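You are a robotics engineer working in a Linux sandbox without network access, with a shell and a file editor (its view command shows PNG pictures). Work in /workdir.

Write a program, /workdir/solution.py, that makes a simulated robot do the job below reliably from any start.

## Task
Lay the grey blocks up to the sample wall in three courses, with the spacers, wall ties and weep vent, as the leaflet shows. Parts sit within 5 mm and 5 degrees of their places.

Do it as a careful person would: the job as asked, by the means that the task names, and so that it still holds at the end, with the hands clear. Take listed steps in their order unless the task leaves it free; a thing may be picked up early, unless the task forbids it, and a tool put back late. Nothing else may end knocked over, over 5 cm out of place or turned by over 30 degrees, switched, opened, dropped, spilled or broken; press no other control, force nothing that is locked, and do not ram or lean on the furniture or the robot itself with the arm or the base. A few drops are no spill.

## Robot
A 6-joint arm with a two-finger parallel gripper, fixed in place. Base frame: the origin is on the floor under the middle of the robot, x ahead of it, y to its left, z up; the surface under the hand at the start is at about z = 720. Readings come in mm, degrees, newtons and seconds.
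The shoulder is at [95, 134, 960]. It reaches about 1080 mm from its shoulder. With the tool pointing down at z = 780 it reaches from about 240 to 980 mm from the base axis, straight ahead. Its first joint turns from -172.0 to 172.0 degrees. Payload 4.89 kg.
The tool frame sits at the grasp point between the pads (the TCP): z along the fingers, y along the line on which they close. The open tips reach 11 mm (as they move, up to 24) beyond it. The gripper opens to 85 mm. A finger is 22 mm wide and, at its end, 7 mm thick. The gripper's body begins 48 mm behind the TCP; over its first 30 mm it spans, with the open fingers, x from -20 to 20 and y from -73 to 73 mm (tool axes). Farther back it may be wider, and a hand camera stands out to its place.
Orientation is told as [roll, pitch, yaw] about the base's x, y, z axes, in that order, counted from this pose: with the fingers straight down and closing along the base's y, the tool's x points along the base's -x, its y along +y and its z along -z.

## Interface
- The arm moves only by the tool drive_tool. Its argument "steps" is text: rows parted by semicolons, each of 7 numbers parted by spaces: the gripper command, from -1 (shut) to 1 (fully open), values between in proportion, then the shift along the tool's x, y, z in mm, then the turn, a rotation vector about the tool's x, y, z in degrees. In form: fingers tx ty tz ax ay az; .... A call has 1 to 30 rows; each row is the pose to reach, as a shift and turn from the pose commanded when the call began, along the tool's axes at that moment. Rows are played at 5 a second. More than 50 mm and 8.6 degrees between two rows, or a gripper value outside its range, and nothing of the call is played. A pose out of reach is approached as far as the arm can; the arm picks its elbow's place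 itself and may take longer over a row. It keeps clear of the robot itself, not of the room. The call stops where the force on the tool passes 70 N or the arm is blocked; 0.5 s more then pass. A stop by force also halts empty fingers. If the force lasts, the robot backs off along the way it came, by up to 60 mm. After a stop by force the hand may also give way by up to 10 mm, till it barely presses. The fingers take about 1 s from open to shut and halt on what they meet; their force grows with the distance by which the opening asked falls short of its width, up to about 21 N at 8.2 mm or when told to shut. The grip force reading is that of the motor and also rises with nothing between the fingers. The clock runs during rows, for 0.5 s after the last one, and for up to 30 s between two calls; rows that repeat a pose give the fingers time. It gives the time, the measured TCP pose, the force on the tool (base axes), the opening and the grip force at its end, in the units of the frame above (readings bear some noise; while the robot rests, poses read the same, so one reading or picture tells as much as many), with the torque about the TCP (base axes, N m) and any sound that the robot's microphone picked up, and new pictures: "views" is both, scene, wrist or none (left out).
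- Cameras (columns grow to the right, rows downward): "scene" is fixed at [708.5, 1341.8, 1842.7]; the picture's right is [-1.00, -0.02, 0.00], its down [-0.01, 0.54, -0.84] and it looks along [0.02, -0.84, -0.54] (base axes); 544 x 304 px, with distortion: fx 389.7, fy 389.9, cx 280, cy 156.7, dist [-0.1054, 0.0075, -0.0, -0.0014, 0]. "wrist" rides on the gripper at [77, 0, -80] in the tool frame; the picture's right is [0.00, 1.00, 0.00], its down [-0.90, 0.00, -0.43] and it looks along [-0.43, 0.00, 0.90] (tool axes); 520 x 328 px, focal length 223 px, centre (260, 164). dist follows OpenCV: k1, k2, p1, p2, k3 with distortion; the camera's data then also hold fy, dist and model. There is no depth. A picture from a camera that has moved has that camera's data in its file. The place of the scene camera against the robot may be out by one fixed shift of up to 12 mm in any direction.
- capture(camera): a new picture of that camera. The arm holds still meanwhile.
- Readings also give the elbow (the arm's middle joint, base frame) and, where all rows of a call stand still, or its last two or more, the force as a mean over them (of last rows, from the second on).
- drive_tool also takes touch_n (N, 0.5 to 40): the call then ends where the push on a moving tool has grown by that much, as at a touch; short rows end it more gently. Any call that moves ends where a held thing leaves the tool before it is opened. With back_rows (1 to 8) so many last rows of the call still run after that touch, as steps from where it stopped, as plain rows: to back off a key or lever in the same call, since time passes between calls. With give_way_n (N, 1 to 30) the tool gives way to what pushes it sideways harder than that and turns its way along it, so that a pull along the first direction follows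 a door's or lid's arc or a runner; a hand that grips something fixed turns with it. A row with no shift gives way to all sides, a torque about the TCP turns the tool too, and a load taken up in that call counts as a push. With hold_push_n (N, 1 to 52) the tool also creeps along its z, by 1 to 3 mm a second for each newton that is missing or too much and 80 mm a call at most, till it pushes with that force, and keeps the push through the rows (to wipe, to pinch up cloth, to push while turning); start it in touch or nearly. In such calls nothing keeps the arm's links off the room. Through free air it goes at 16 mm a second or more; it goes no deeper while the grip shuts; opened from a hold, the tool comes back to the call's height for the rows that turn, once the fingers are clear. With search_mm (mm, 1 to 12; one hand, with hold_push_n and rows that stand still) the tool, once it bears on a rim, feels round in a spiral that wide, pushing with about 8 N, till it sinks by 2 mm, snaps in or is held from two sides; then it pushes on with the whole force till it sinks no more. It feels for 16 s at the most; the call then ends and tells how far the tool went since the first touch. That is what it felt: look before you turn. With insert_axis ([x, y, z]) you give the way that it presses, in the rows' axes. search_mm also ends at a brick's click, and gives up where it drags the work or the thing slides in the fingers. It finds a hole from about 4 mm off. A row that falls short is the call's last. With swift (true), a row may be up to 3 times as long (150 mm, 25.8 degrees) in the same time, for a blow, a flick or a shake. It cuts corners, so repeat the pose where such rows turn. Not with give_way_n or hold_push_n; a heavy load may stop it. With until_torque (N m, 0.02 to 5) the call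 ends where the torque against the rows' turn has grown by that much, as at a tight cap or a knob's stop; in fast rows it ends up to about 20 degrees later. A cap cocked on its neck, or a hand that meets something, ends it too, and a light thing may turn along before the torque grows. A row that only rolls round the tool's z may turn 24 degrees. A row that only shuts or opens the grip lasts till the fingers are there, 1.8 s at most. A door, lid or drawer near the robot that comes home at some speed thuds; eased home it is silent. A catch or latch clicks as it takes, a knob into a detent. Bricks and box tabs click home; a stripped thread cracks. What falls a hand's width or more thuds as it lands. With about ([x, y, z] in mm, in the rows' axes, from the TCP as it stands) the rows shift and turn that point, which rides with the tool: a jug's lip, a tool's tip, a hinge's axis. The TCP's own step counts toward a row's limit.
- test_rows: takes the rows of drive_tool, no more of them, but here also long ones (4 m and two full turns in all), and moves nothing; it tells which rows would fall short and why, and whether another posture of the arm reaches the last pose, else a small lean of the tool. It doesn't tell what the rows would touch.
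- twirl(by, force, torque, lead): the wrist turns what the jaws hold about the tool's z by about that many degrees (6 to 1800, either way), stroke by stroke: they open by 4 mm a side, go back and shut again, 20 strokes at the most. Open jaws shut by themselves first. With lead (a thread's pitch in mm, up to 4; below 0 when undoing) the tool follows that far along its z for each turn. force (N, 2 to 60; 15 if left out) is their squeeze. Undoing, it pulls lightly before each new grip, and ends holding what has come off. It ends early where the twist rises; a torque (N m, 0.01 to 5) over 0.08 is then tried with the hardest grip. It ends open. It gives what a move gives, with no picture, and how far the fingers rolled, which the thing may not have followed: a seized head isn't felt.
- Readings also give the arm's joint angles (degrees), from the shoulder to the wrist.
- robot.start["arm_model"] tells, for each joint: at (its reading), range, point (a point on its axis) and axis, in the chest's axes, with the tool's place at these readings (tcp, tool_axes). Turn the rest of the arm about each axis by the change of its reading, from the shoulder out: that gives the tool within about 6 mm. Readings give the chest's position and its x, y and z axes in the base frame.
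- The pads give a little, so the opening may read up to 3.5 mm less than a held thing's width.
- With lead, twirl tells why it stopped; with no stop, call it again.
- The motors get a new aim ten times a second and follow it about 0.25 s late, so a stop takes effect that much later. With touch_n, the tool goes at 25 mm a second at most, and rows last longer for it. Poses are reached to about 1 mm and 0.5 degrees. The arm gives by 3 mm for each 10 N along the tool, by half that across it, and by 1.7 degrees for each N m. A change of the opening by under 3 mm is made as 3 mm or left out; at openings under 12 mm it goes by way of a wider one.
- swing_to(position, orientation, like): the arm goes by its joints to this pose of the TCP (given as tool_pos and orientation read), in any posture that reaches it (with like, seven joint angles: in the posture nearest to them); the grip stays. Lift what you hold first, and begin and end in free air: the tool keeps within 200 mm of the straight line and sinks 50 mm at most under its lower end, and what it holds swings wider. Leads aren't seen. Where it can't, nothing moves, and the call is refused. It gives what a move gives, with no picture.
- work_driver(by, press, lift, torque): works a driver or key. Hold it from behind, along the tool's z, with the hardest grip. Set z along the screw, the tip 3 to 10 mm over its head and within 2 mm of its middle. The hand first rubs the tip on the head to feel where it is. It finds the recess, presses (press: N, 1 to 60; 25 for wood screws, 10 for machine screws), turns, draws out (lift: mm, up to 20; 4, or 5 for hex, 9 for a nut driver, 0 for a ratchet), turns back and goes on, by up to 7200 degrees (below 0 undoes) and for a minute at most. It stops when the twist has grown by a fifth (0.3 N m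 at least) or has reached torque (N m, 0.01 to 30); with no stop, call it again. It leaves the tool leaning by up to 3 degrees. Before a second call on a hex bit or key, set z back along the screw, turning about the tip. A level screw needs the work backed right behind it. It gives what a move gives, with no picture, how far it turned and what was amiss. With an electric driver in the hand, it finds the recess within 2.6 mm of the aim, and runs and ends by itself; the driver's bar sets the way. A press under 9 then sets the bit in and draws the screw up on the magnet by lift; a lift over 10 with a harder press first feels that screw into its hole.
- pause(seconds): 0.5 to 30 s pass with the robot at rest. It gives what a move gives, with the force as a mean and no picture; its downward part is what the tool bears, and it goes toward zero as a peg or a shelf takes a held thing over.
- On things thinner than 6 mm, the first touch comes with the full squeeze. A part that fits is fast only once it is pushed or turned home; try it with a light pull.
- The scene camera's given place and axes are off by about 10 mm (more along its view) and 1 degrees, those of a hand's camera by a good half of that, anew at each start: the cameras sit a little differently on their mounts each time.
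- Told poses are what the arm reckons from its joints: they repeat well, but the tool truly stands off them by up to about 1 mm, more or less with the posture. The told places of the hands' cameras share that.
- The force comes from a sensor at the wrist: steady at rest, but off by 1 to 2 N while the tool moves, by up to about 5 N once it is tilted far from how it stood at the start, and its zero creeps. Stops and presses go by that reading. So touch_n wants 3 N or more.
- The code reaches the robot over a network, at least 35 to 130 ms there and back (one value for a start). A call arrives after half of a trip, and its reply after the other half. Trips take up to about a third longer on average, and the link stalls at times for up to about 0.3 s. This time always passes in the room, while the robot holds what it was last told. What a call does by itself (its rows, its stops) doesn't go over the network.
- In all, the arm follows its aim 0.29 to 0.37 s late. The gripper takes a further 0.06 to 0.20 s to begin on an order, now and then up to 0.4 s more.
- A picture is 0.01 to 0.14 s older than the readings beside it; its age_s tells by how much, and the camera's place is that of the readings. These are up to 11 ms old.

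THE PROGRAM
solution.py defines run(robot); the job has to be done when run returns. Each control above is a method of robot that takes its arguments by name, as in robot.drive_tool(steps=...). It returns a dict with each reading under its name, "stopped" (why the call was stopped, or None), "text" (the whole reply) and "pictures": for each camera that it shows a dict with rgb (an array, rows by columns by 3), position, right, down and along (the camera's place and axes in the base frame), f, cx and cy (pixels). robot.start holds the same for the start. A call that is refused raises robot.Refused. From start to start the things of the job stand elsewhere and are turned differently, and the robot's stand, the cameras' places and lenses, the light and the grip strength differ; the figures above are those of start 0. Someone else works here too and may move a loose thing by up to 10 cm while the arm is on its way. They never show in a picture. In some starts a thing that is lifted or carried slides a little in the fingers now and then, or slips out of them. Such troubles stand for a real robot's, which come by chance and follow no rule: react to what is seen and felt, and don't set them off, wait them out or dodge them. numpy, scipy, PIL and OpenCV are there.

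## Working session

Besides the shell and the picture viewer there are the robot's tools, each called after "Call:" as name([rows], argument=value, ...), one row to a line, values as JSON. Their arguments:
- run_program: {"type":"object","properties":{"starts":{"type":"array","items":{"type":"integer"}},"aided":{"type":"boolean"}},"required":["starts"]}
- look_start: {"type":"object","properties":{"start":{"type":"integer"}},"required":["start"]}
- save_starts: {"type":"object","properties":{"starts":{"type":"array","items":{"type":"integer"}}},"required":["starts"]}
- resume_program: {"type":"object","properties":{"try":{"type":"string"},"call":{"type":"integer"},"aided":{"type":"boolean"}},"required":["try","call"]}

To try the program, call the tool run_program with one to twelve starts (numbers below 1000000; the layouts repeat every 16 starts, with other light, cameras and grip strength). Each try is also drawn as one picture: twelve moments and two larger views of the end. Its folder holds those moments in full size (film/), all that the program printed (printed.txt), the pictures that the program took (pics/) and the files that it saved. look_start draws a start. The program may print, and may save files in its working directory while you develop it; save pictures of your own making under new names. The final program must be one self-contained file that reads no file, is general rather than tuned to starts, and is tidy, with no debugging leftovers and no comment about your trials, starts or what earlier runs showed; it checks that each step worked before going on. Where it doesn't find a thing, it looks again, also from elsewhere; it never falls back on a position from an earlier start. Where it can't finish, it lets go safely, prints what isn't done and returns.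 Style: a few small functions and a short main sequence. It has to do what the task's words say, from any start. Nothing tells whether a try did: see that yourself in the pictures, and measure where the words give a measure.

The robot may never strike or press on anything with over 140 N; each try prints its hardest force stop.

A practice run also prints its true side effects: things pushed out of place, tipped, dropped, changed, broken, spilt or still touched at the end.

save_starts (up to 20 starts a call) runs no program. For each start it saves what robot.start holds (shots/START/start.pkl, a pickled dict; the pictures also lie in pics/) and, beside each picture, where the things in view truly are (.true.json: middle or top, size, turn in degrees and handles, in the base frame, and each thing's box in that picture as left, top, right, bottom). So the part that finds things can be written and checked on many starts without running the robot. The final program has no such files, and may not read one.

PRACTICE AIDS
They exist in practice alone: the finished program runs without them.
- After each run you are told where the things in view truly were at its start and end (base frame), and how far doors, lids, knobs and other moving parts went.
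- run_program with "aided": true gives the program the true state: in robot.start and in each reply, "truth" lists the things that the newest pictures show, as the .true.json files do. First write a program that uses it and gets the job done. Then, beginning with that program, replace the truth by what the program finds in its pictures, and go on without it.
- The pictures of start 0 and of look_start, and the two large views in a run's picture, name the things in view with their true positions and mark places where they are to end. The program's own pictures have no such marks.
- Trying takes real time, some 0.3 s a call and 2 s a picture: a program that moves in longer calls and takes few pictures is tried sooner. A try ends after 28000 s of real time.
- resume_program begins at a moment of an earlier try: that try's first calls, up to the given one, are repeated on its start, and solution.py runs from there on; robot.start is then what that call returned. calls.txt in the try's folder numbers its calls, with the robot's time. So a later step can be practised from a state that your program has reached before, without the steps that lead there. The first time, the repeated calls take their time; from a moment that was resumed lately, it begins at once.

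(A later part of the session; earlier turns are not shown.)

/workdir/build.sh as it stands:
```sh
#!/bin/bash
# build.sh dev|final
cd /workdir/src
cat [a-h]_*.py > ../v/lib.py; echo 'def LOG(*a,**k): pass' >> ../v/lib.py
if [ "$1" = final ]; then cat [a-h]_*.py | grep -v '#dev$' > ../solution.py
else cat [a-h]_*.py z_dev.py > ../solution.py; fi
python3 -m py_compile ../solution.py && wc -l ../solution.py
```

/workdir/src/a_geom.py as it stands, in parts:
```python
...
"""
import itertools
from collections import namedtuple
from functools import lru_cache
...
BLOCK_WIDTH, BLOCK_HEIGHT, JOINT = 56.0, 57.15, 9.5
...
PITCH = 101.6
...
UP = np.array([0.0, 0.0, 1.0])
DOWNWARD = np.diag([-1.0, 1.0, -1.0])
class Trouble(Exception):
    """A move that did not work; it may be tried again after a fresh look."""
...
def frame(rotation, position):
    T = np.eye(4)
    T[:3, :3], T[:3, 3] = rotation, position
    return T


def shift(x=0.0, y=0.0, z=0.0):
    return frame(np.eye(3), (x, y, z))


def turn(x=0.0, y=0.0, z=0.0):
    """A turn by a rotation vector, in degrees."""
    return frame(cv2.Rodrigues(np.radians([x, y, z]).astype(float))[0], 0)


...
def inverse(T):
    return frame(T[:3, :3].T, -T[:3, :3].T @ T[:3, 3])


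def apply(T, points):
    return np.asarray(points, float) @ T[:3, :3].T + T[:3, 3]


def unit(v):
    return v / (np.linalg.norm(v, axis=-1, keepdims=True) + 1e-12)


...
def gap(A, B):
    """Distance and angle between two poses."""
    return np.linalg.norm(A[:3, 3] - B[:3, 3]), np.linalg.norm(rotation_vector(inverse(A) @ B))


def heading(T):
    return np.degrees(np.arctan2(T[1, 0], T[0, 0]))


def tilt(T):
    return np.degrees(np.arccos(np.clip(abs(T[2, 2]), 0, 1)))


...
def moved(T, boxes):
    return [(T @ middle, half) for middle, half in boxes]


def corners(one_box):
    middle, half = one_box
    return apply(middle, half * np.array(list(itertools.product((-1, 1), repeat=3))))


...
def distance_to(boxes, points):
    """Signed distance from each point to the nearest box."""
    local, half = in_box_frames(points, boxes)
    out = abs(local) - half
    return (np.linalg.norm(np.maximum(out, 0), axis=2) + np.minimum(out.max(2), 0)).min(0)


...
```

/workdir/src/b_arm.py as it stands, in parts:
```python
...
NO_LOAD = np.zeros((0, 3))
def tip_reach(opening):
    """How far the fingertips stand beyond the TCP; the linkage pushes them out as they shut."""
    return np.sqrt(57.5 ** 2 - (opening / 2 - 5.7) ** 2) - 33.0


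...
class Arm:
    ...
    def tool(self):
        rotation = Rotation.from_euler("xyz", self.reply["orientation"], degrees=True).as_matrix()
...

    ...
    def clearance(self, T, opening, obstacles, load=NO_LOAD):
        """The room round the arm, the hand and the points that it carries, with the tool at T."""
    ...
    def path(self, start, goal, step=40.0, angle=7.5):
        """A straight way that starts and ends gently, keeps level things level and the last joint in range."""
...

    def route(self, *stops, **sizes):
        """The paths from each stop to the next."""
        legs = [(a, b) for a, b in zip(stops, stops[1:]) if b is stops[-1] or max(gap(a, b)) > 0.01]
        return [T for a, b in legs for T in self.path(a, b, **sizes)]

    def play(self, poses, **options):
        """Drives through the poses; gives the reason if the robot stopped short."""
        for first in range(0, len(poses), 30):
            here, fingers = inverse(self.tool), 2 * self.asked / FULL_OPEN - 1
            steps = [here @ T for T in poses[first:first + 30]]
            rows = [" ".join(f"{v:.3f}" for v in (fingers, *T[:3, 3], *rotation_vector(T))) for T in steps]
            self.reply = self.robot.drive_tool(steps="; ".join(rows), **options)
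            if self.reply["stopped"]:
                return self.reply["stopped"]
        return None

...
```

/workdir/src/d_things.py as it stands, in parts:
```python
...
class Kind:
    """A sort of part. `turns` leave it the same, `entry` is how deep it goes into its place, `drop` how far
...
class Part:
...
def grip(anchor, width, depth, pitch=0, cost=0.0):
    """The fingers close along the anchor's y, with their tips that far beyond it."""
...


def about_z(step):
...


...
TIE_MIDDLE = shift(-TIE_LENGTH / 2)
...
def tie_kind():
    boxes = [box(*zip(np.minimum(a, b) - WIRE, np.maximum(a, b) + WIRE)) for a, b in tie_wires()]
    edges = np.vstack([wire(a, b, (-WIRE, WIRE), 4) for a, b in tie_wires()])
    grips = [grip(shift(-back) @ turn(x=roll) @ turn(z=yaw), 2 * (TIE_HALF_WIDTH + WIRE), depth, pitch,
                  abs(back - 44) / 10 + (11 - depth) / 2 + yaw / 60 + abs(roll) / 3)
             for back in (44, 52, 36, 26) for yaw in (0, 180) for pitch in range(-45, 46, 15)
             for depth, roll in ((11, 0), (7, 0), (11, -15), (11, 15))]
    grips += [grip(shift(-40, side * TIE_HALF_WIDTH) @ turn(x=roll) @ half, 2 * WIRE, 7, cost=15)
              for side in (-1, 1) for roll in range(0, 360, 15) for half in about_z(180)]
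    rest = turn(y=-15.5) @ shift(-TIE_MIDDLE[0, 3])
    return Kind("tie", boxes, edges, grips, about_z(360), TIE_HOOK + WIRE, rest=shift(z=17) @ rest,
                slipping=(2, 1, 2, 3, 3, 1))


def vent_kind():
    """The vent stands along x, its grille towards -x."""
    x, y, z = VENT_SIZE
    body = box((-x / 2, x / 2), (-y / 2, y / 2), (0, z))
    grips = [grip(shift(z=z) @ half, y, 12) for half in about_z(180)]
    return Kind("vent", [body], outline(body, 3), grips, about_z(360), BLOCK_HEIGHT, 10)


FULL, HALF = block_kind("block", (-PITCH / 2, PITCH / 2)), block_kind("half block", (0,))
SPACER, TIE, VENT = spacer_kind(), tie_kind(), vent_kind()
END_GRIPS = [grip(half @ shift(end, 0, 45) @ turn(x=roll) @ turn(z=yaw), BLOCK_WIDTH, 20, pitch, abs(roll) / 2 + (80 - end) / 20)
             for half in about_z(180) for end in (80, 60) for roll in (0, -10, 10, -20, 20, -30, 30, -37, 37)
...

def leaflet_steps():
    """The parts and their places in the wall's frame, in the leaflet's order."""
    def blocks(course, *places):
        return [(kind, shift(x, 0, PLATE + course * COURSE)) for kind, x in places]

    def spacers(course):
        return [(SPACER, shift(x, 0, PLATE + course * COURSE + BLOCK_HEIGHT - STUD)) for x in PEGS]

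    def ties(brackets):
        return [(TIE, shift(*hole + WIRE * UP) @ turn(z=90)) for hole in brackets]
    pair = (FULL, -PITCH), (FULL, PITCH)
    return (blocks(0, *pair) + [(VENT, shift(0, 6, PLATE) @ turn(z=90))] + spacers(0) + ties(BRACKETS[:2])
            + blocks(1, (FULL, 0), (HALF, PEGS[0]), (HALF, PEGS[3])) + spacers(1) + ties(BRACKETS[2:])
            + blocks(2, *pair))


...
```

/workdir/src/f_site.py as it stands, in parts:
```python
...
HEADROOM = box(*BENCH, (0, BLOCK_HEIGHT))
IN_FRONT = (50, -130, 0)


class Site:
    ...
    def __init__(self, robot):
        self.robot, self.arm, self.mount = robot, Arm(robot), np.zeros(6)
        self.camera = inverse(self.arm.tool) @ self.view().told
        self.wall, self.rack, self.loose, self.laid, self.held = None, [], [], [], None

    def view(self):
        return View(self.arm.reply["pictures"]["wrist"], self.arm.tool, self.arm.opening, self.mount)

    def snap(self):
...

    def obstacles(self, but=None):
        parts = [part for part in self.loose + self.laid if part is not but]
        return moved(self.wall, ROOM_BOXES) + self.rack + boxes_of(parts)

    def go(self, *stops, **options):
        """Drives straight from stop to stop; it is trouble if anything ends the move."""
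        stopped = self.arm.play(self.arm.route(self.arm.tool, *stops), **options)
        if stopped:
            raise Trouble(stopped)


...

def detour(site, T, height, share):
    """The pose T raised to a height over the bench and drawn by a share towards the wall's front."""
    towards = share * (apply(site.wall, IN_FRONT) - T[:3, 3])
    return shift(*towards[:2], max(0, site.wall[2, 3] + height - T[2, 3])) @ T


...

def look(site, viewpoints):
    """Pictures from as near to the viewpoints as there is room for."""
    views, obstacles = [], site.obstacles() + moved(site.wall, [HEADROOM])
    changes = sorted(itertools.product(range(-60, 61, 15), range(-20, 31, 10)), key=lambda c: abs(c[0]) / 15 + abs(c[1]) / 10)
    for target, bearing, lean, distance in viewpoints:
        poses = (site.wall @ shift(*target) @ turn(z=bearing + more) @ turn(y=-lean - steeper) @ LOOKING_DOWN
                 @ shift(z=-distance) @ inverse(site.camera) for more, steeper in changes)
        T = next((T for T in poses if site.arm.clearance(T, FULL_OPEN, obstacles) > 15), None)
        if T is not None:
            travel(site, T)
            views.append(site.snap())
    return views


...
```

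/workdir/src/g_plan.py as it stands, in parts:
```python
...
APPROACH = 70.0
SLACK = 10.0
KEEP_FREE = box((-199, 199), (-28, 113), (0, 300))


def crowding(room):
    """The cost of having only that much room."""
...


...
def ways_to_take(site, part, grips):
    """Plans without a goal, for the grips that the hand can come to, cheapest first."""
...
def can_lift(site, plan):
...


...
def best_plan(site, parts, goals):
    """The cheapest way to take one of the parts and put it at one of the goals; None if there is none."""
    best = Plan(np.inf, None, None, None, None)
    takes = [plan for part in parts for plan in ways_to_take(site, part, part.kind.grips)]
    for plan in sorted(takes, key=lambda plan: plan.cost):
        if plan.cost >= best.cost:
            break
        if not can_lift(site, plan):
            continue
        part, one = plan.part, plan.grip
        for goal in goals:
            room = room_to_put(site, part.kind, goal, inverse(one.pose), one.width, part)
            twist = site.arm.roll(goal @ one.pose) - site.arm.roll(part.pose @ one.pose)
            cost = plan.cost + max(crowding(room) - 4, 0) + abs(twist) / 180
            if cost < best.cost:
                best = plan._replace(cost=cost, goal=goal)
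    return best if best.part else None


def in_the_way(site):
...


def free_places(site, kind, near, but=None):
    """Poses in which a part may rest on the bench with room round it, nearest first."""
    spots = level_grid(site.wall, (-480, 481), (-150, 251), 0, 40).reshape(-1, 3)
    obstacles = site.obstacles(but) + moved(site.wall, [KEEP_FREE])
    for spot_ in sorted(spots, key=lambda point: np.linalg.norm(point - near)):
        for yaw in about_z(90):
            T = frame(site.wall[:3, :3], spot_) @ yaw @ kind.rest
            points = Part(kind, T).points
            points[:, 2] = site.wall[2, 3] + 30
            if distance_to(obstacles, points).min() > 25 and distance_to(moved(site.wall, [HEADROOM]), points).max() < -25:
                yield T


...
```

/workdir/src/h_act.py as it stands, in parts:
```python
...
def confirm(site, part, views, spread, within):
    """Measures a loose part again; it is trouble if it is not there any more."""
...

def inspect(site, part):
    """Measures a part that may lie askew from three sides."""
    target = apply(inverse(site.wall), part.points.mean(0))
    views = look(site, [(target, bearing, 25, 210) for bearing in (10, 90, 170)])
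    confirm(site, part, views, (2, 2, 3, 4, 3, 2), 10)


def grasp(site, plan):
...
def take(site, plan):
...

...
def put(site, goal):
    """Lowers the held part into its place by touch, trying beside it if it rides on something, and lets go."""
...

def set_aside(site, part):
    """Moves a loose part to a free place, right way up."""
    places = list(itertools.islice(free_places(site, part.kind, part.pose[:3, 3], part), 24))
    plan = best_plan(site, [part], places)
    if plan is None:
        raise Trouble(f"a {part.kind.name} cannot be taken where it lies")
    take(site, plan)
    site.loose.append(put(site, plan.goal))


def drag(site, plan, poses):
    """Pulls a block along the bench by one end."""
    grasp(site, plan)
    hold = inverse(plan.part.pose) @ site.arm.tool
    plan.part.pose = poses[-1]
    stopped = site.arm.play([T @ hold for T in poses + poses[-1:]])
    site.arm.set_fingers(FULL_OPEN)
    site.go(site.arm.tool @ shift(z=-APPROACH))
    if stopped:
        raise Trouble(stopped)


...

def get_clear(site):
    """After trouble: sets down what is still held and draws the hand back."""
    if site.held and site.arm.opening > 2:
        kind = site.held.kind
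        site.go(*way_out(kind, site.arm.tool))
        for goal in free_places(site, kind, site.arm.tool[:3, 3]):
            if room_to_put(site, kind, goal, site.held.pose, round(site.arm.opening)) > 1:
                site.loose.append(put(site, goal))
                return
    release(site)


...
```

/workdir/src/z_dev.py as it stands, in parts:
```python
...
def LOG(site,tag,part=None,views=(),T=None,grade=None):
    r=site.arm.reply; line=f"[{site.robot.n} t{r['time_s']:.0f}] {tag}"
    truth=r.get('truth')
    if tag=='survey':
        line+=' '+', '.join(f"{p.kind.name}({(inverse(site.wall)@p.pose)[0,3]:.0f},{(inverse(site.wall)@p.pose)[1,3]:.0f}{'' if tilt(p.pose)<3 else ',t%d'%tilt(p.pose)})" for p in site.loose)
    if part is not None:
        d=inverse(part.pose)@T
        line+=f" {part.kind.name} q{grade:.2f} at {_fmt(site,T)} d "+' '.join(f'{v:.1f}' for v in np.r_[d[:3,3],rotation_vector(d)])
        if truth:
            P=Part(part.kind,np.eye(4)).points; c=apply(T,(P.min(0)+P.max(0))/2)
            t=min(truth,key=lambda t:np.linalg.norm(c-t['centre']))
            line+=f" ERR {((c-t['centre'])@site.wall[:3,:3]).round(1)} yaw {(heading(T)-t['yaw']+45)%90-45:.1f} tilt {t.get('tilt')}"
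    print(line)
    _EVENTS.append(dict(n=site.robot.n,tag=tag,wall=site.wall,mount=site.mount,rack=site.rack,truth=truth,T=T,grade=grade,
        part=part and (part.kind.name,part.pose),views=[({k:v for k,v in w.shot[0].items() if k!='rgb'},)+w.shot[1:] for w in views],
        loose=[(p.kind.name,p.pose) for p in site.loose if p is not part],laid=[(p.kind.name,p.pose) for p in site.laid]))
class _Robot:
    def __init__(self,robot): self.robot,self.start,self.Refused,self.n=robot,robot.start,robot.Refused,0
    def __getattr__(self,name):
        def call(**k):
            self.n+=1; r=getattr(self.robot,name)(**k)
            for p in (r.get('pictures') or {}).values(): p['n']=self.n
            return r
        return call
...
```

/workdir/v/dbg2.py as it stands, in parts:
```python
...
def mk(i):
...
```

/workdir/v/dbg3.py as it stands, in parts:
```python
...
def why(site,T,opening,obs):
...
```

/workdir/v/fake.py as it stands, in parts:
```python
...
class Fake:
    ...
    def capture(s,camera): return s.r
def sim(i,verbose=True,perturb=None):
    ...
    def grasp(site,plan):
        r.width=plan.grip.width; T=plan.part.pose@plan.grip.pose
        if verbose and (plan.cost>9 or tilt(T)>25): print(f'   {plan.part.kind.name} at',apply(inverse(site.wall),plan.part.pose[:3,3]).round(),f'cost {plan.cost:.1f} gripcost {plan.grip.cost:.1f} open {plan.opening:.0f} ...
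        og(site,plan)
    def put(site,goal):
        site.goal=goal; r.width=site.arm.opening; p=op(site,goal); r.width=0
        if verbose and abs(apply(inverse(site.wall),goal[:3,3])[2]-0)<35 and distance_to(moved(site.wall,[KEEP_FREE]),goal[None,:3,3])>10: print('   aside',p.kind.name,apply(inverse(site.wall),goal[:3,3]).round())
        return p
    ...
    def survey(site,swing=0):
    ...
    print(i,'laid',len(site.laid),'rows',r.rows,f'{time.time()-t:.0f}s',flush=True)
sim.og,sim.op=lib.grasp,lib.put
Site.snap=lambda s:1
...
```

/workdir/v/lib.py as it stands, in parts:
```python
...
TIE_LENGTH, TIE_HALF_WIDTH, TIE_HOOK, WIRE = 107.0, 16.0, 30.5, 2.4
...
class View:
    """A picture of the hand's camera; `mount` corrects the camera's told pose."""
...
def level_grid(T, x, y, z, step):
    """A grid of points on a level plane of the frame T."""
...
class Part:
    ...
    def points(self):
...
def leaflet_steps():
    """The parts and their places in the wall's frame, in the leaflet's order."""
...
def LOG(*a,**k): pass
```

View /workdir/v/a.png

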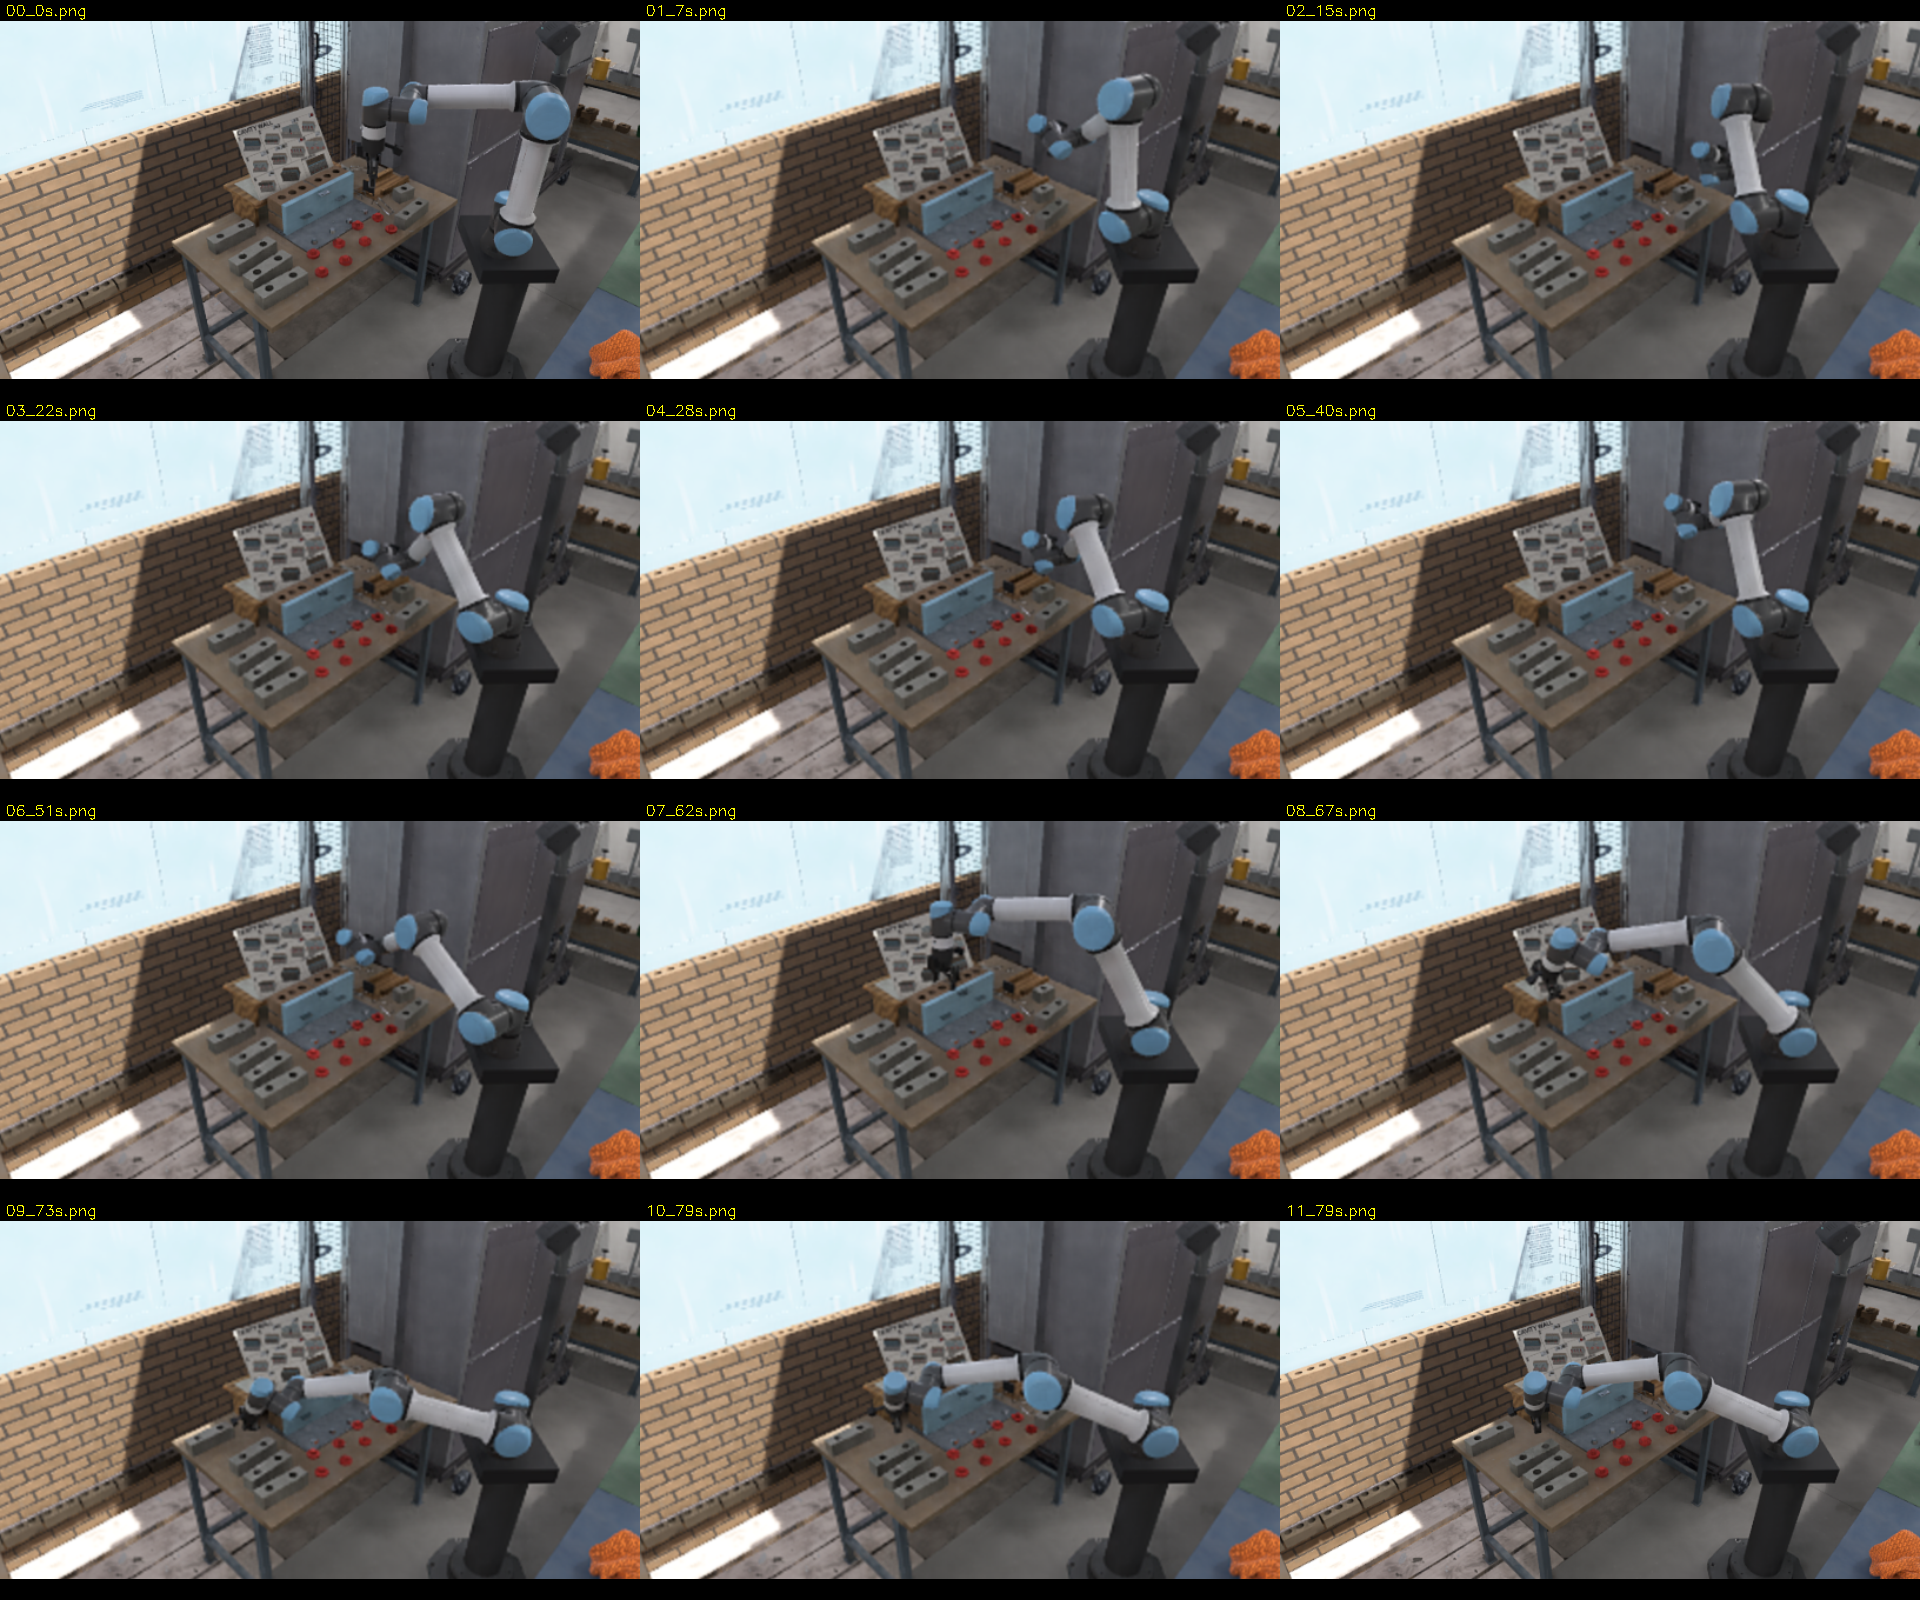

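```bash
cd /workdir; python3 - <<'E'
p='/workdir/src/'
def sub(f,a,b):
    s=open(p+f).read(); assert a in s,(f,a); open(p+f,'w').write(s.replace(a,b))
def cut(f,a,b,new):
    s=open(p+f).read(); i=s.index(a); j=s.index(b,i) if b else len(s); open(p+f,'w').write(s[:i]+new+s[j:])
sub('a_geom.py','import itertools\n','import heapq\nimport itertools\n')
cut('d_things.py','END_GRIPS','\n\ndef leaflet_steps','')
sub('f_site.py','IN_FRONT = (50, -130, 0)\n','')
cut('f_site.py','def detour','def look(','''def waypoints(site, T):
    """Poses above T and drawn back from it, towards the robot or the front of the bench."""
    inwards, front = unit((site.arm.shoulder - T[:3, 3]) * [1, 1, 0]), -site.wall[:3, 1]
    rises = {max(0, site.wall[2, 3] + height - T[2, 3]) for height in (0, 160, 230, 300)}
    backs = 0 * front, 60 * inwards, 200 * inwards, 100 * front, 300 * front, 100 * (front - site.wall[:3, 0])
    return [shift(*back + rise * UP) @ T for rise in rises for back in backs]


def travel(site, goal):
    """Goes through free air by the shortest way that leaves room, over anything that may lie on the bench."""
    arm, start = site.arm, site.arm.tool
    obstacles = site.obstacles() + moved(site.wall, [HEADROOM])

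    def room(T):
        return arm.clearance(T, round(arm.asked), obstacles, site.held.points if site.held else NO_LOAD)

    def risk(a, b):
        total = 0
        for T in arm.path(a, b, step=15, angle=5):
            if (free := room(T)) < least:
                return np.inf
            total += max(0, 20 - free) ** 2 / 4
        return total
    least = min(room(start), room(goal), 4) - 3
    stops = [start, goal] + [T for end in (start, goal) for T in waypoints(site, end) if room(T) > 4]
    queue, reached = [(0, 0, True, (0,))], set()
    while queue and queue[0][0] < np.inf:
        _, cost, checked, way = heapq.heappop(queue)
        here = stops[way[-1]]
        if way[-1] in reached:
            continue
        if not checked:
            cost += risk(stops[way[-2]], here)
            heapq.heappush(queue, (cost + gap(here, goal)[0], cost, True, way))
        elif here is goal:
            return site.go(*[stops[index] for index in way[1:]])
        else:
            reached.add(way[-1])
            for index, T in enumerate(stops):
                more = cost + 40 + gap(here, T)[0]
                heapq.heappush(queue, (more + gap(T, goal)[0], more, False, way + (index,)))
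    raise Trouble("there is no clear way for the arm")


''')
cut('b_arm.py','    def route(','    def play(','')
sub('f_site.py','''        stopped = self.arm.play(self.arm.route(self.arm.tool, *stops), **options)
''','''        legs = zip((self.arm.tool, *stops), stops)
        stopped = self.arm.play([T for a, b in legs for T in self.arm.path(a, b)], **options)
''')
cut('g_plan.py','def free_places',None,'''def is_handy(site, part, T):
    """Whether the part could be taken with ease if it lay at T."""
    pose, part.pose = part.pose, T
    plans = ways_to_take(site, part, [one for one in part.kind.grips if one.cost < 4.5])
    handy = any(plan.cost < EASY - 3 and can_lift(site, plan) for plan in plans[:6])
    part.pose = pose
    return handy


def free_places(site, part):
    """Poses in which a part may rest on the bench, clear of the wall and handy, nearest first."""
    spots = level_grid(site.wall, (-480, 481), (-170, 251), 0, 30).reshape(-1, 3)
    obstacles, bench = site.obstacles(part) + moved(site.wall, [KEEP_FREE]), moved(site.wall, [HEADROOM])
    for place in sorted(spots, key=lambda point: np.linalg.norm(point - part.pose[:3, 3])):
        for yaw in about_z(90):
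            T = frame(site.wall[:3, :3], place) @ yaw @ part.kind.rest
            footprint = Part(part.kind, T).points * [1, 1, 0] + (site.wall[2, 3] + 28) * UP
            if distance_to(obstacles, footprint).min() > 20 and distance_to(bench, footprint).max() < -20 \\
                    and distance_to(obstacles[-1:], footprint).min() > 45 and is_handy(site, part, T):
                yield T


def hook(hole, bearing, lean):
    """The shut fingers, leaning, with the lower edge of their tips dipped into a hole."""
    edge = shift(*hole) @ turn(z=bearing) @ shift(-HOOK_DIP / np.tan(np.radians(2 * lean)), 0, -HOOK_DIP)
    return edge @ turn(y=-lean) @ frame(DOWNWARD, 0) @ shift(-11, 0, -tip_reach(0))


def trail(site, block, hole, step):
    """The poses of a block that is pulled by a hole, step after step, as far as it runs free."""
    beside = [one for one in site.obstacles(block) if corners(one)[:, 2].max() > site.wall[2, 3] + 1]
    least, T = min(distance_to(beside, block.points).min() - 1, 10), block.pose
    for _ in range(20):
        ahead = apply(T, hole) + step
        swing = np.degrees(np.arctan2(step @ T[:3, 1] * np.sign(hole[0]), 130))
        T = frame((turn(z=swing) @ T)[:3, :3], ahead) @ shift(*-hole)
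        if distance_to(beside, Part(block.kind, T).points).min() < least:
            return
        yield T


def pull_plan(site, block):
    """(first, last pose of the tool) to pull a block by its near hole to where it is handy; None if none does."""
    holes = [np.array([x, 0, BLOCK_HEIGHT]) for x in ((-PITCH / 2, PITCH / 2) if block.kind is FULL else (0,))]
    hole = min(holes, key=lambda hole: np.linalg.norm(apply(block.pose, hole) - site.arm.shoulder))
    x, y, _ = apply(block.pose, hole) - site.arm.shoulder
    obstacles, options = site.obstacles(block), []
    for bearing in np.degrees(np.arctan2(y, x)) + np.arange(-75, 76, 15):
        step = -12 * turn(z=bearing)[:3, 0]
        poses = list(trail(site, block, hole, step))
        count = next((n + 3 for n in range(1, len(poses) - 2, 2) if is_handy(site, block, poses[n])), 0)
        for side, lean in itertools.product((0, -20, 20, -40, 40), (30, 37, 44)) if count else ():
            T = hook(apply(block.pose, hole), bearing + side, lean)
            way = [T @ shift(z=-APPROACH)] + [shift(*n * step) @ T for n in range(count + 1)]
            room = min(site.arm.clearance(pose, 0, obstacles) for pose in way)
            options.append((crowding(room - 4) + abs(side) / 10 + lean / 10 + count / 5, T, way[-1]))
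    cost, *ends = min(options, key=lambda option: option[0], default=[np.inf])
    return ends if cost < np.inf else None
''')
sub('g_plan.py','SLACK = 10.0\n','SLACK = 10.0\nHOOK_DIP = 8.0\nEASY = 11.0\n')
sub('h_act.py','free_places(site, part.kind, part.pose[:3, 3], part), 24','free_places(site, part), 16')
cut('h_act.py','def drag(','def get_clear','''def pull(site, block, first, last):
    """Hooks a block by a hole and pulls it along the bench."""
    site.arm.asked = 0
    travel(site, first @ shift(z=-APPROACH))
    confirm(site, block, [site.snap()], block.kind.sliding, 4)
    site.go(shift(z=HOOK_DIP + 6) @ first)
    site.go(first, touch_n=6)
    site.go(last, touch_n=25)
    site.go(site.arm.tool @ shift(z=-APPROACH))


def choose(site, parts, goals):
    """The plan for the farthest part that is easy to lay, as the growing wall will bar the way to it.
    A block that is not easy is pulled nearer instead; then there is no plan yet."""
    for part in sorted(parts, key=lambda part: -np.linalg.norm(part.pose[:3, 3] - site.arm.shoulder)):
        plan = best_plan(site, [part], goals)
        if plan and plan.cost < EASY:
            return plan
        if part.kind in (FULL, HALF) and (ends := pull_plan(site, part)):
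            LOG(site, f"pull {apply(inverse(site.wall), part.pose[:3, 3]).round()} tilt {tilt(ends[0]):.0f} by {((ends[1] - ends[0])[:3, 3] @ site.wall[:3, :3]).round()}")  #dev
            pull(site, part, *ends)
            survey(site)
            return None
    plan = best_plan(site, parts, goals)
    if plan is None:
        set_aside(site, parts[0])
    return plan


def advance(site, kind, goal):
    """Does the next thing that is needed to lay a part; true once it is laid."""
    goals = [goal @ same for same in kind.turns]
    parts = [part for part in site.loose if part.kind is kind]
    for part in in_the_way(site)[:1]:
        set_aside(site, part)
        return False
    if not parts:
        raise Trouble(f"no {kind.name} is to be seen")
    plan = choose(site, parts, goals)
    if plan and inspect(site, plan.part):
        plan = best_plan(site, [plan.part], goals)
    if plan is None:
        return False
    LOG(site, f"plan {kind.name} cost {plan.cost:.1f} open {plan.opening} tilt {tilt(plan.part.pose @ plan.grip.pose):.0f}")  #dev
    take(site, plan)
    part = put(site, plan.goal)
    site.loose.append(part)
    confirm(site, part, [site.snap()], (2, 2, 2, 0, 0, kind.sliding[5]), 4)
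    site.loose.remove(part)
    site.laid.append(part)
    return True


''')
sub('h_act.py','''    """Measures a part that may lie askew from three sides."""
''','''    """Measures a part from three sides if it is thin or lies askew; tells whether it did."""
    if part.kind not in (TIE, VENT) and tilt(part.pose) < 5:
        return False
''')
sub('h_act.py','''(2, 2, 3, 4, 3, 2), 10)
''','''(2, 2, 3, 4, 3, 2), 10)
    return True
''')
sub('h_act.py','''    places = list(''','''    inspect(site, part)
    places = list(''')
sub('h_act.py','free_places(site, kind, site.arm.tool[:3, 3])','free_places(site, Part(kind, site.arm.tool @ site.held.pose))')
E
./build.sh dev; cd v; python3 - <<'E'
s=open('fake.py').read()
s=s.replace("    n=[0]\n","""    def pull(site,b,first,last):
        sim.opl(site,b,first,last); way=(last-first)[:3,3]; n=round(np.linalg.norm(way)/12)
        hole=min([np.array([x,0,BLOCK_HEIGHT]) for x in ((-50.8,50.8) if b.kind is FULL else (0,))],key=lambda h:np.linalg.norm(apply(b.pose,h)-first[:3,3]))
        a=inverse(site.wall)@b.pose; b.pose=list(trail(site,b,hole,way/n))[n-1]; c=inverse(site.wall)@b.pose
        print('   pull',len(site.laid),b.kind.name,a[:2,3].round(),round(heading(a)),'->',c[:2,3].round(),round(heading(c)),'lean',round(tilt(first)),(way@site.wall[:3,:3]).round())
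    lib.pull=pull
""").replace("sim.og,sim.op=lib.grasp,lib.put","sim.og,sim.op,sim.opl=lib.grasp,lib.put,lib.pull").replace("print(f'   {plan.part.kind.name} at'","print(f'   {len(site.laid)} {plan.part.kind.name} at'")
open('fake.py','w').write(s)
E
export OMP_NUM_THREADS=1 OPENBLAS_NUM_THREADS=1; (timeout 570 python3 fake.py 0 1 2 3 4 5 6 7 > o1.txt 2>&1 &  timeout 570 python3 fake.py 8 9 10 11 13 14 15 > o2.txt 2>&1; wait); cat o1.txt o2.txt | uniq -c | cut -c5-
```

```text
1228 ../solution.py
  1    aside spacer [ 420. -140.    0.]
  1    pull 1 block [-377.  243.] 0 -> [-357.  179.] -39 lean 30 [  8. -96.   0.]
  1    8 tie at [248.  22.  33.] cost 10.6 gripcost 6.8 open 63 tilt 21  
  1    pull 10 half block [315. 286.] 83 -> [336. 243.] 83 lean 30 [ 21. -43.   0.]
  1    16 tie at [246.  97.  33.] cost 22.1 gripcost 15.0 open 14 tilt 21  
  1 0 laid 19 rows 1955 50s
  1    aside spacer [  90. -110.    0.]
  1    0 block at [-343.  164.    0.] cost 9.0 gripcost 6.0 open 82 tilt 30  
  1    16 tie at [453.  94.  35.] cost 10.9 gripcost 1.8 open 46 tilt 0  
  1 1 laid 19 rows 1624 46s
  1    aside spacer [  30. -110.    0.]
  1    aside spacer [-120. -110.    0.]
  1    aside tie [-158. -170.   31.]
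  1    0 block at [-386.  217.    0.] cost 9.1 gripcost 6.0 open 82 tilt 30  
  1    8 tie at [492. 138.  47.] cost 15.6 gripcost 5.8 open 63 tilt 12  
  1    16 tie at [349. 196.  34.] cost 17.4 gripcost 15.0 open 31 tilt 17  
  1 2 laid 19 rows 1808 65s
  1    aside spacer [ 120. -140.    0.]
  1    pull 1 block [-338.  270.] 117 -> [-312.  155.] 105 lean 30 [  16. -119.    0.]
  1 3 laid 19 rows 1739 55s
  1    pull 9 block [-361.  231.] 177 -> [-338.  146.] 132 lean 37 [   7. -120.    0.]
  1    16 tie at [526. 217.  33.] cost 11.4 gripcost 7.8 open 63 tilt 25  
  1 4 laid 19 rows 1706 44s
  1    aside spacer [ -90. -140.    0.]
  1    aside spacer [-180. -170.    0.]
  1    pull 0 block [-309.  232.] 143 -> [-340.  201.] 111 lean 30 [-54. -48.   0.]
  1    16 tie at [498. 101.  36.] cost 19.2 gripcost 9.8 open 63 tilt 21  
  1 5 laid 19 rows 1817 67s
  1    pull 9 block [-393.  -43.] 0 -> [-352.  -26.] 10 lean 30 [40. 27.  0.]
  1    16 tie at [442. 134.  36.] cost 18.5 gripcost 15.0 open 14 tilt 4  
  1 6 laid 19 rows 1772 44s
  1    pull 0 block [-298.  274.] 77 -> [-288.  207.] 90 lean 30 [ 22. -69.   0.]
  1    pull 1 block [-438.  261.] 99 -> [-354.  204.] 134 lean 30 [112. -44.   0.]
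  1 7 laid 19 rows 1910 51s
  1    aside spacer [-300.  -80.    0.]
  1    pull 0 block [-318.  221.] 175 -> [-346.  149.] 124 lean 37 [ -50. -109.    0.]
  1    15 spacer at [235. 218.   0.] cost 19.5 gripcost 8.8 open 76 tilt 44  
  1 8 laid 19 rows 1725 48s
  1    aside spacer [-240. -140.    0.]
  1    16 tie at [325. 162.  39.] cost 16.0 gripcost 11.0 open 53 tilt 12  
  1 9 laid 19 rows 1644 53s
  1    aside tie [412. 220.  31.]
 10 looking again: a tie cannot be taken where it lies
  1    FAILED the tie could not be laid
  1 10 laid 16 rows 2870 81s
  1    pull 1 block [-368.  226.] 59 -> [-339.  156.] 91 lean 30 [ 57. -77.   0.]
  1 11 laid 19 rows 1683 44s
  1    aside spacer [-150. -110.    0.]
  1    aside spacer [ 210. -140.    0.]
  1    pull 0 block [-351.  274.] 41 -> [-379.  213.] 56 lean 30 [-18. -70.   0.]
  1 13 laid 19 rows 1874 77s
  1    aside tie [472. 250.  31.]
  1    pull 0 block [-338.  212.] 8 -> [-390.  166.] -28 lean 30 [-58. -77.   0.]
 10 looking again: a tie cannot be taken where it lies
  1    FAILED the tie could not be laid
  1 14 laid 16 rows 3156 95s
  1    aside spacer [  30. -140.    0.]
  1    aside spacer [-150. -140.    0.]
  1    pull 0 block [-485.  135.] 88 -> [-422.  113.] 126 lean 30 [ 95. -13.   0.]
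  1    pull 0 block [-319.  226.] 163 -> [-348.  191.] 131 lean 30 [-44. -57.   0.]
  1 15 laid 19 rows 1877 76s
```

```bash
cd /workdir/v; cat > dbg4.py <<'E'
from dbg3 import *
for i,idx in ((10,None),(14,None),(5,None),(2,None),(9,None),(0,None)):
    site=mk(i); W=inverse(site.wall)
    ties=[p for p in site.loose if p.kind is TIE]; site.loose=ties
    site.laid=[Part(k,site.wall@T) for k,T in leaflet_steps()[:16]]; goal=site.wall@leaflet_steps()[16][1]
    for b in ties:
        low=b.points[:,2].min()-site.wall[2,3]
        if low<0: b.pose=shift(z=-low)@b.pose
        obs=site.obstacles(b); ways=ways_to_take(site,b,TIE.grips); pl=best_plan(site,[b],[goal])
        print(i,(W@b.pose)[:3,3].round(),Rotation.from_matrix((W@b.pose)[:3,:3]).as_euler('xyz',degrees=True).round(),'ways',len(ways),ways and round(ways[0].cost,1),'lift',sum(can_lift(site,p) for p in ways[:30]),pl and round(pl.cost,1))
        if not pl or pl.cost>11:
            R=[(why(site,b.pose@g.pose,round(g.width+9),obs),g) for g in sorted(TIE.grips,key=lambda g:g.cost)[:3]]
            print('     ',[(float(r[0]),r[1]) for r,g in R])
E
python3 dbg4.py
```

```text
10 [425. 151.  38.] [ 1. -1. 90.] ways 576 0.1 lift 30 0.3
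10 [552. 223.  20.] [90. -0. 81.] ways 10 21.6 lift 10 None
      [(-999.0, ''), (-999.0, ''), (-999.0, '')]
10 [237.  49.  33.] [ -1. -10. -13.] ways 0 [] lift 0 None
      [(-23.7, ('other', [0.0, -45.0, -90.0, 18.0])), (-23.7, ('other', [0.0, -45.0, -90.0, 18.0])), (-22.2, ('other', [0.0, -45.0, -90.0, 18.0]))]
14 [496. 151.  34.] [-2.  0. 90.] ways 387 0.2 lift 30 0.5
14 [383. 200.  33.] [ 0.  2. 78.] ways 0 [] lift 0 None
      [(-7.8, ('other', [0.0, -30.0, 22.0, 0.0])), (-7.9, ('other', [-11.0, -30.0, 22.0, 0.0])), (-7.6, ('other', [11.0, -23.0, 22.0, 0.0]))]
14 [234.  12.  33.] [ -0. -10.  31.] ways 0 [] lift 0 None
      [(-45.2, ('other', [0.0, 20.0, -68.0, 21.0])), (-45.2, ('other', [0.0, 20.0, -68.0, 21.0])), (-38.4, ('other', [0.0, 20.0, -68.0, 21.0]))]
5 [426. 151.  34.] [-3.  2. 90.] ways 440 0.3 lift 30 0.5
5 [356. 151.  35.] [-1.  0. 90.] ways 471 0.1 lift 30 0.3
5 [498. 101.  36.] [ -1.  -0. -89.] ways 24 18.4 lift 24 19.2
      [(-6.4, ('other', [11.0, -23.0, 22.0, 0.0])), (-6.4, ('other', [0.0, -23.0, 22.0, 0.0])), (-6.4, ('other', [11.0, -23.0, 22.0, 0.0]))]
2 [349. 196.  34.] [  8. -15. 173.] ways 18 16.7 lift 18 17.4
      [(-5.3, ('other', [11.0, 32.0, 10.0, 0.0])), (-6.2, ('other', [11.0, 32.0, 10.0, 0.0])), (-4.2, ('other', [11.0, 32.0, 10.0, 0.0]))]
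2 [254.  56.  33.] [-0. -3. 24.] ways 195 8.0 lift 0 None
      [(-23.4, ('other', [85.0, -10.0, -96.0, 22.0])), (-26.3, ('other', [0.0, 0.0, -105.0, 42.0])), (-23.9, ('other', [85.0, -10.0, -96.0, 22.0]))]
2 [492. 138.  47.] [  10.  -23. -111.] ways 48 12.9 lift 30 15.6
      [(-999.0, ''), (-999.0, ''), (-999.0, '')]
9 [494. 151.  36.] [-1. -1. 90.] ways 442 0.1 lift 30 0.3
9 [425. 151.  35.] [ 0.  0. 90.] ways 543 0.0 lift 30 0.2
9 [325. 162.  39.] [   3.  -12. -118.] ways 135 4.3 lift 30 16.0
      [(-999.0, ''), (-999.0, ''), (-999.0, '')]
0 [394. 301.  32.] [  0. -15. 151.] ways 206 3.3 lift 30 3.8
0 [246.  97.  33.] [  1. -16. -81.] ways 29 21.2 lift 29 22.1
      [(-27.1, ('wallB', [0.0, -45.0, -90.0, 18.0])), (-28.3, ('wallB', [0.0, -45.0, -90.0, 18.0])), (-26.0, ('wallB', [0.0, -45.0, -90.0, 18.0]))]
0 [248.  22.  33.] [  0. -15.  84.] ways 75 14.9 lift 30 15.0
      [(-8.1, ('other', [-20.0, 54.0, -53.0, 0.0])), (-7.7, ('other', [-20.0, 54.0, -53.0, 0.0])), (-11.7, ('other', [0.0, 45.0, -90.0, 18.0]))]
```

```bash
cd /workdir; cat > ed.py <<'E'
p='/workdir/src/'
def sub(f,a,b):
    s=open(p+f).read(); assert s.count(a)==1,(f,a,s.count(a)); open(p+f,'w').write(s.replace(a,b))
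def cut(f,a,b,new):
    s=open(p+f).read(); i=s.index(a); j=s.index(b,i) if b else len(s); open(p+f,'w').write(s[:i]+new+s[j:])
E
python3 - <<'E'
from ed import *
cut('d_things.py','    grips = [grip(shift(-back) @ turn(x=roll)','def vent_kind','''    backs = {44: 0, 52: 1, 36: 1, 26: 3, 12: 6, 66: 6, 80: 6, 92: 6}
    grips = [grip(shift(-back) @ turn(x=roll) @ turn(z=yaw), 2 * (TIE_HALF_WIDTH + WIRE), depth, pitch,
                  cost + (11 - depth) / 2 + yaw / 60 + abs(roll) / 3)
             for back, cost in backs.items() for yaw in (0, 180) for pitch in range(-45, 46, 15)
             for depth, roll in ((11, 0), (7, 0), (11, -15), (11, 15))]
    grips += [grip(shift(-back, side * TIE_HALF_WIDTH) @ turn(x=roll) @ half, 2 * WIRE, 7, cost=15 + backs[back])
              for back in (44, 80) for side in (-1, 1) for roll in range(0, 360, 15) for half in about_z(180)]
    return Kind("tie", boxes, edges, grips, about_z(360), TIE_HOOK + WIRE, 7, rest=turn(y=-15.5) @ inverse(TIE_MIDDLE),
                slipping=(2, 1, 2, 3, 3, 1))


''')
sub('g_plan.py','''            T = frame(site.wall[:3, :3], place) @ yaw @ part.kind.rest
''','''            T = on_bench(site, part.kind, frame(site.wall[:3, :3], place) @ yaw @ part.kind.rest)
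''')
sub('g_plan.py','def free_places(','''def on_bench(site, kind, T):
    """The pose T, raised or lowered till the part touches the bench."""
    return shift(z=site.wall[2, 3] - Part(kind, T).points[:, 2].min()) @ T


def free_places(''')
cut('h_act.py','def set_aside','def pull(','''def set_aside(site, part):
    """Moves a loose part to a free place, right way up or so nearly that it falls that way."""
    inspect(site, part)
    places = list(itertools.islice(free_places(site, part), 24))
    for roll in (0, 30, -30):
        if plan := best_plan(site, [part], [on_bench(site, part.kind, T @ turn(x=roll)) for T in places]):
            take(site, plan)
            return site.loose.append(put(site, plan.goal))
    raise Trouble(f"a {part.kind.name} cannot be taken where it lies")


''')
sub('g_plan.py',"            cost = plan.cost + max(crowding(room) - 4, 0) + abs(twist) / 180","            cost = plan.cost + max(crowding(room) - 4, 0) + abs(twist) / 180 + tilt(goal @ one.pose) / 30")
E
./build.sh dev; cd v; sed -i 's/site.goal=goal; r.width=site.arm.opening; p=op(site,goal); r.width=0/site.goal=goal; r.width=site.arm.opening; p=op(site,goal); r.width=0\n        if p.kind is TIE and abs(goal[2,1])>0.3: print("   rolled"); p.pose=on_bench(site,TIE,goal@turn(x=-np.degrees(np.arcsin(goal[2,1]))))/' fake.py; export OMP_NUM_THREADS=1; (python3 fake.py 10 > o1.txt 2>&1 & python3 fake.py 14 >o2.txt 2>&1; wait); cat o1.txt o2.txt | uniq
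```

```text
1233 ../solution.py
   aside tie [412. 220.  32.]
looking again: a tie cannot be taken where it lies
   FAILED the tie could not be laid
10 laid 16 rows 2869 145s
   aside tie [502. 250.  32.]
   pull 0 block [-338.  212.] 8 -> [-390.  166.] -28 lean 30 [-58. -77.   0.]
   16 tie at [383. 200.  33.] cost 11.1 gripcost 8.0 open 63 tilt 2  
14 laid 19 rows 1924 70s
```

Call:
run_program(starts=[1], aided=true)

```text
start 1: the program crashed; ended at 2 s after 2 calls; force stops 0; side effects: none; picture: runs/009_start1/film.png
truly, at the start (base frame, mm): slim block middle [878.0, 170.0, 748.0], turned -130.0 degrees; slim block middle [231.0, -425.0, 748.0], turned 39.0 degrees; joint spacer middle [722.0, 84.0, 739.0], turned -125.0 degrees; joint spacer middle [879.0, -92.0, 739.0], turned -61.0 degrees; joint spacer middle [700.0, -70.0, 739.0], turned 49.0 degrees; joint spacer middle [604.0, -98.0, 739.0], turned -132.0 degrees; slim half block middle [433.0, -382.0, 748.0], turned -133.0 degrees; slim block middle [923.0, 80.0, 748.0], turned -138.0 degrees; slim half block middle [320.0, -489.0, 748.0], turned -78.0 degrees; joint spacer middle [664.0, 6.0, 739.0], turned 41.0 degrees; joint spacer middle [600.0, -211.0, 739.0], turned -172.0 degrees; joint spacer middle [483.0, -285.0, 739.0], turned -106.0 degrees; joint spacer middle [377.0, -323.0, 739.0], turned 4.0 degrees; slim block middle [999.0, 38.0, 748.0], turned -135.0 degrees; slim block middle [1009.0, -106.0, 748.0], turned 59.0 degrees; wall tie middle [448.0, -603.0, 740.0], turned 109.0 degrees
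truly, at the end (base frame, mm): slim block middle [878.0, 170.0, 748.0], turned -130.0 degrees; slim block middle [231.0, -425.0, 748.0], turned 39.0 degrees; joint spacer middle [722.0, 84.0, 739.0], turned -125.0 degrees; joint spacer middle [879.0, -92.0, 739.0], turned -61.0 degrees; joint spacer middle [700.0, -70.0, 739.0], turned 49.0 degrees; joint spacer middle [604.0, -98.0, 739.0], turned -132.0 degrees; slim half block middle [433.0, -382.0, 748.0], turned -133.0 degrees; slim block middle [923.0, 80.0, 748.0], turned -138.0 degrees; slim half block middle [320.0, -489.0, 748.0], turned -78.0 degrees; joint spacer middle [664.0, 6.0, 739.0], turned 41.0 degrees; joint spacer middle [600.0, -211.0, 739.0], turned -172.0 degrees; joint spacer middle [483.0, -285.0, 739.0], turned -106.0 degrees; joint spacer middle [377.0, -323.0, 739.0], turned 4.0 degrees; slim block middle [999.0, 38.0, 748.0], turned -135.0 degrees; slim block middle [1009.0, -106.0, 748.0], turned 59.0 degrees; wall tie middle [448.0, -603.0, 740.0], turned 109.0 degrees
Traceback (most recent call last):
  File "solution.py", line 1232, in run
    try: _run(_Robot(robot))
         ~~~~^^^^^^^^^^^^^^^
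  File "solution.py", line 1191, in run
    find_wall(site)
    ~~~~~~~~~^^^^^^
  File "solution.py", line 830, in find_wall
    grade, site.wall = spot_wall(site.snap())
                                 ~~~~~~~~~^^
  File "solution.py", line 749, in snap
    return self.view()
           ~~~~~~~~~^^
  File "solution.py", line 745, in view
    return View(self.arm.reply["pictures"]["wrist"], self.arm.tool, self.arm.opening, self.mount)
                                                     ^^^^^^^^^^^^^
  File "solution.py", line 187, in tool
    rotation = Rotation.from_euler("xyz", self.reply["orientation"], degrees=True).as_matrix()
                                          ~~~~~~~~~~^^^^^^^^^^^^^^^
KeyError: 'orientation'
```

```bash
cd /workdir; python3 - <<'E'
from ed import *
cut('f_site.py','    def view(self)','    def obstacles','''    def view(self, reply):
        return View(reply["pictures"]["wrist"], self.arm.tool, self.arm.opening, self.mount)

    def snap(self):
        return self.view(self.robot.capture(camera="wrist"))

''')
sub('f_site.py','self.view().told','self.view(robot.start).told')
sub('z_dev.py',"truth=r.get('truth')","truth=site.robot.truth")
sub('z_dev.py',"            for p in (r.get","            if name=='capture': self.truth=r.get('truth')\n            for p in (r.get")
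sub('z_dev.py',"class _Robot:\n","class _Robot:\n    truth=None\n")
E
./build.sh dev
```

```text
1234 ../solution.py
```

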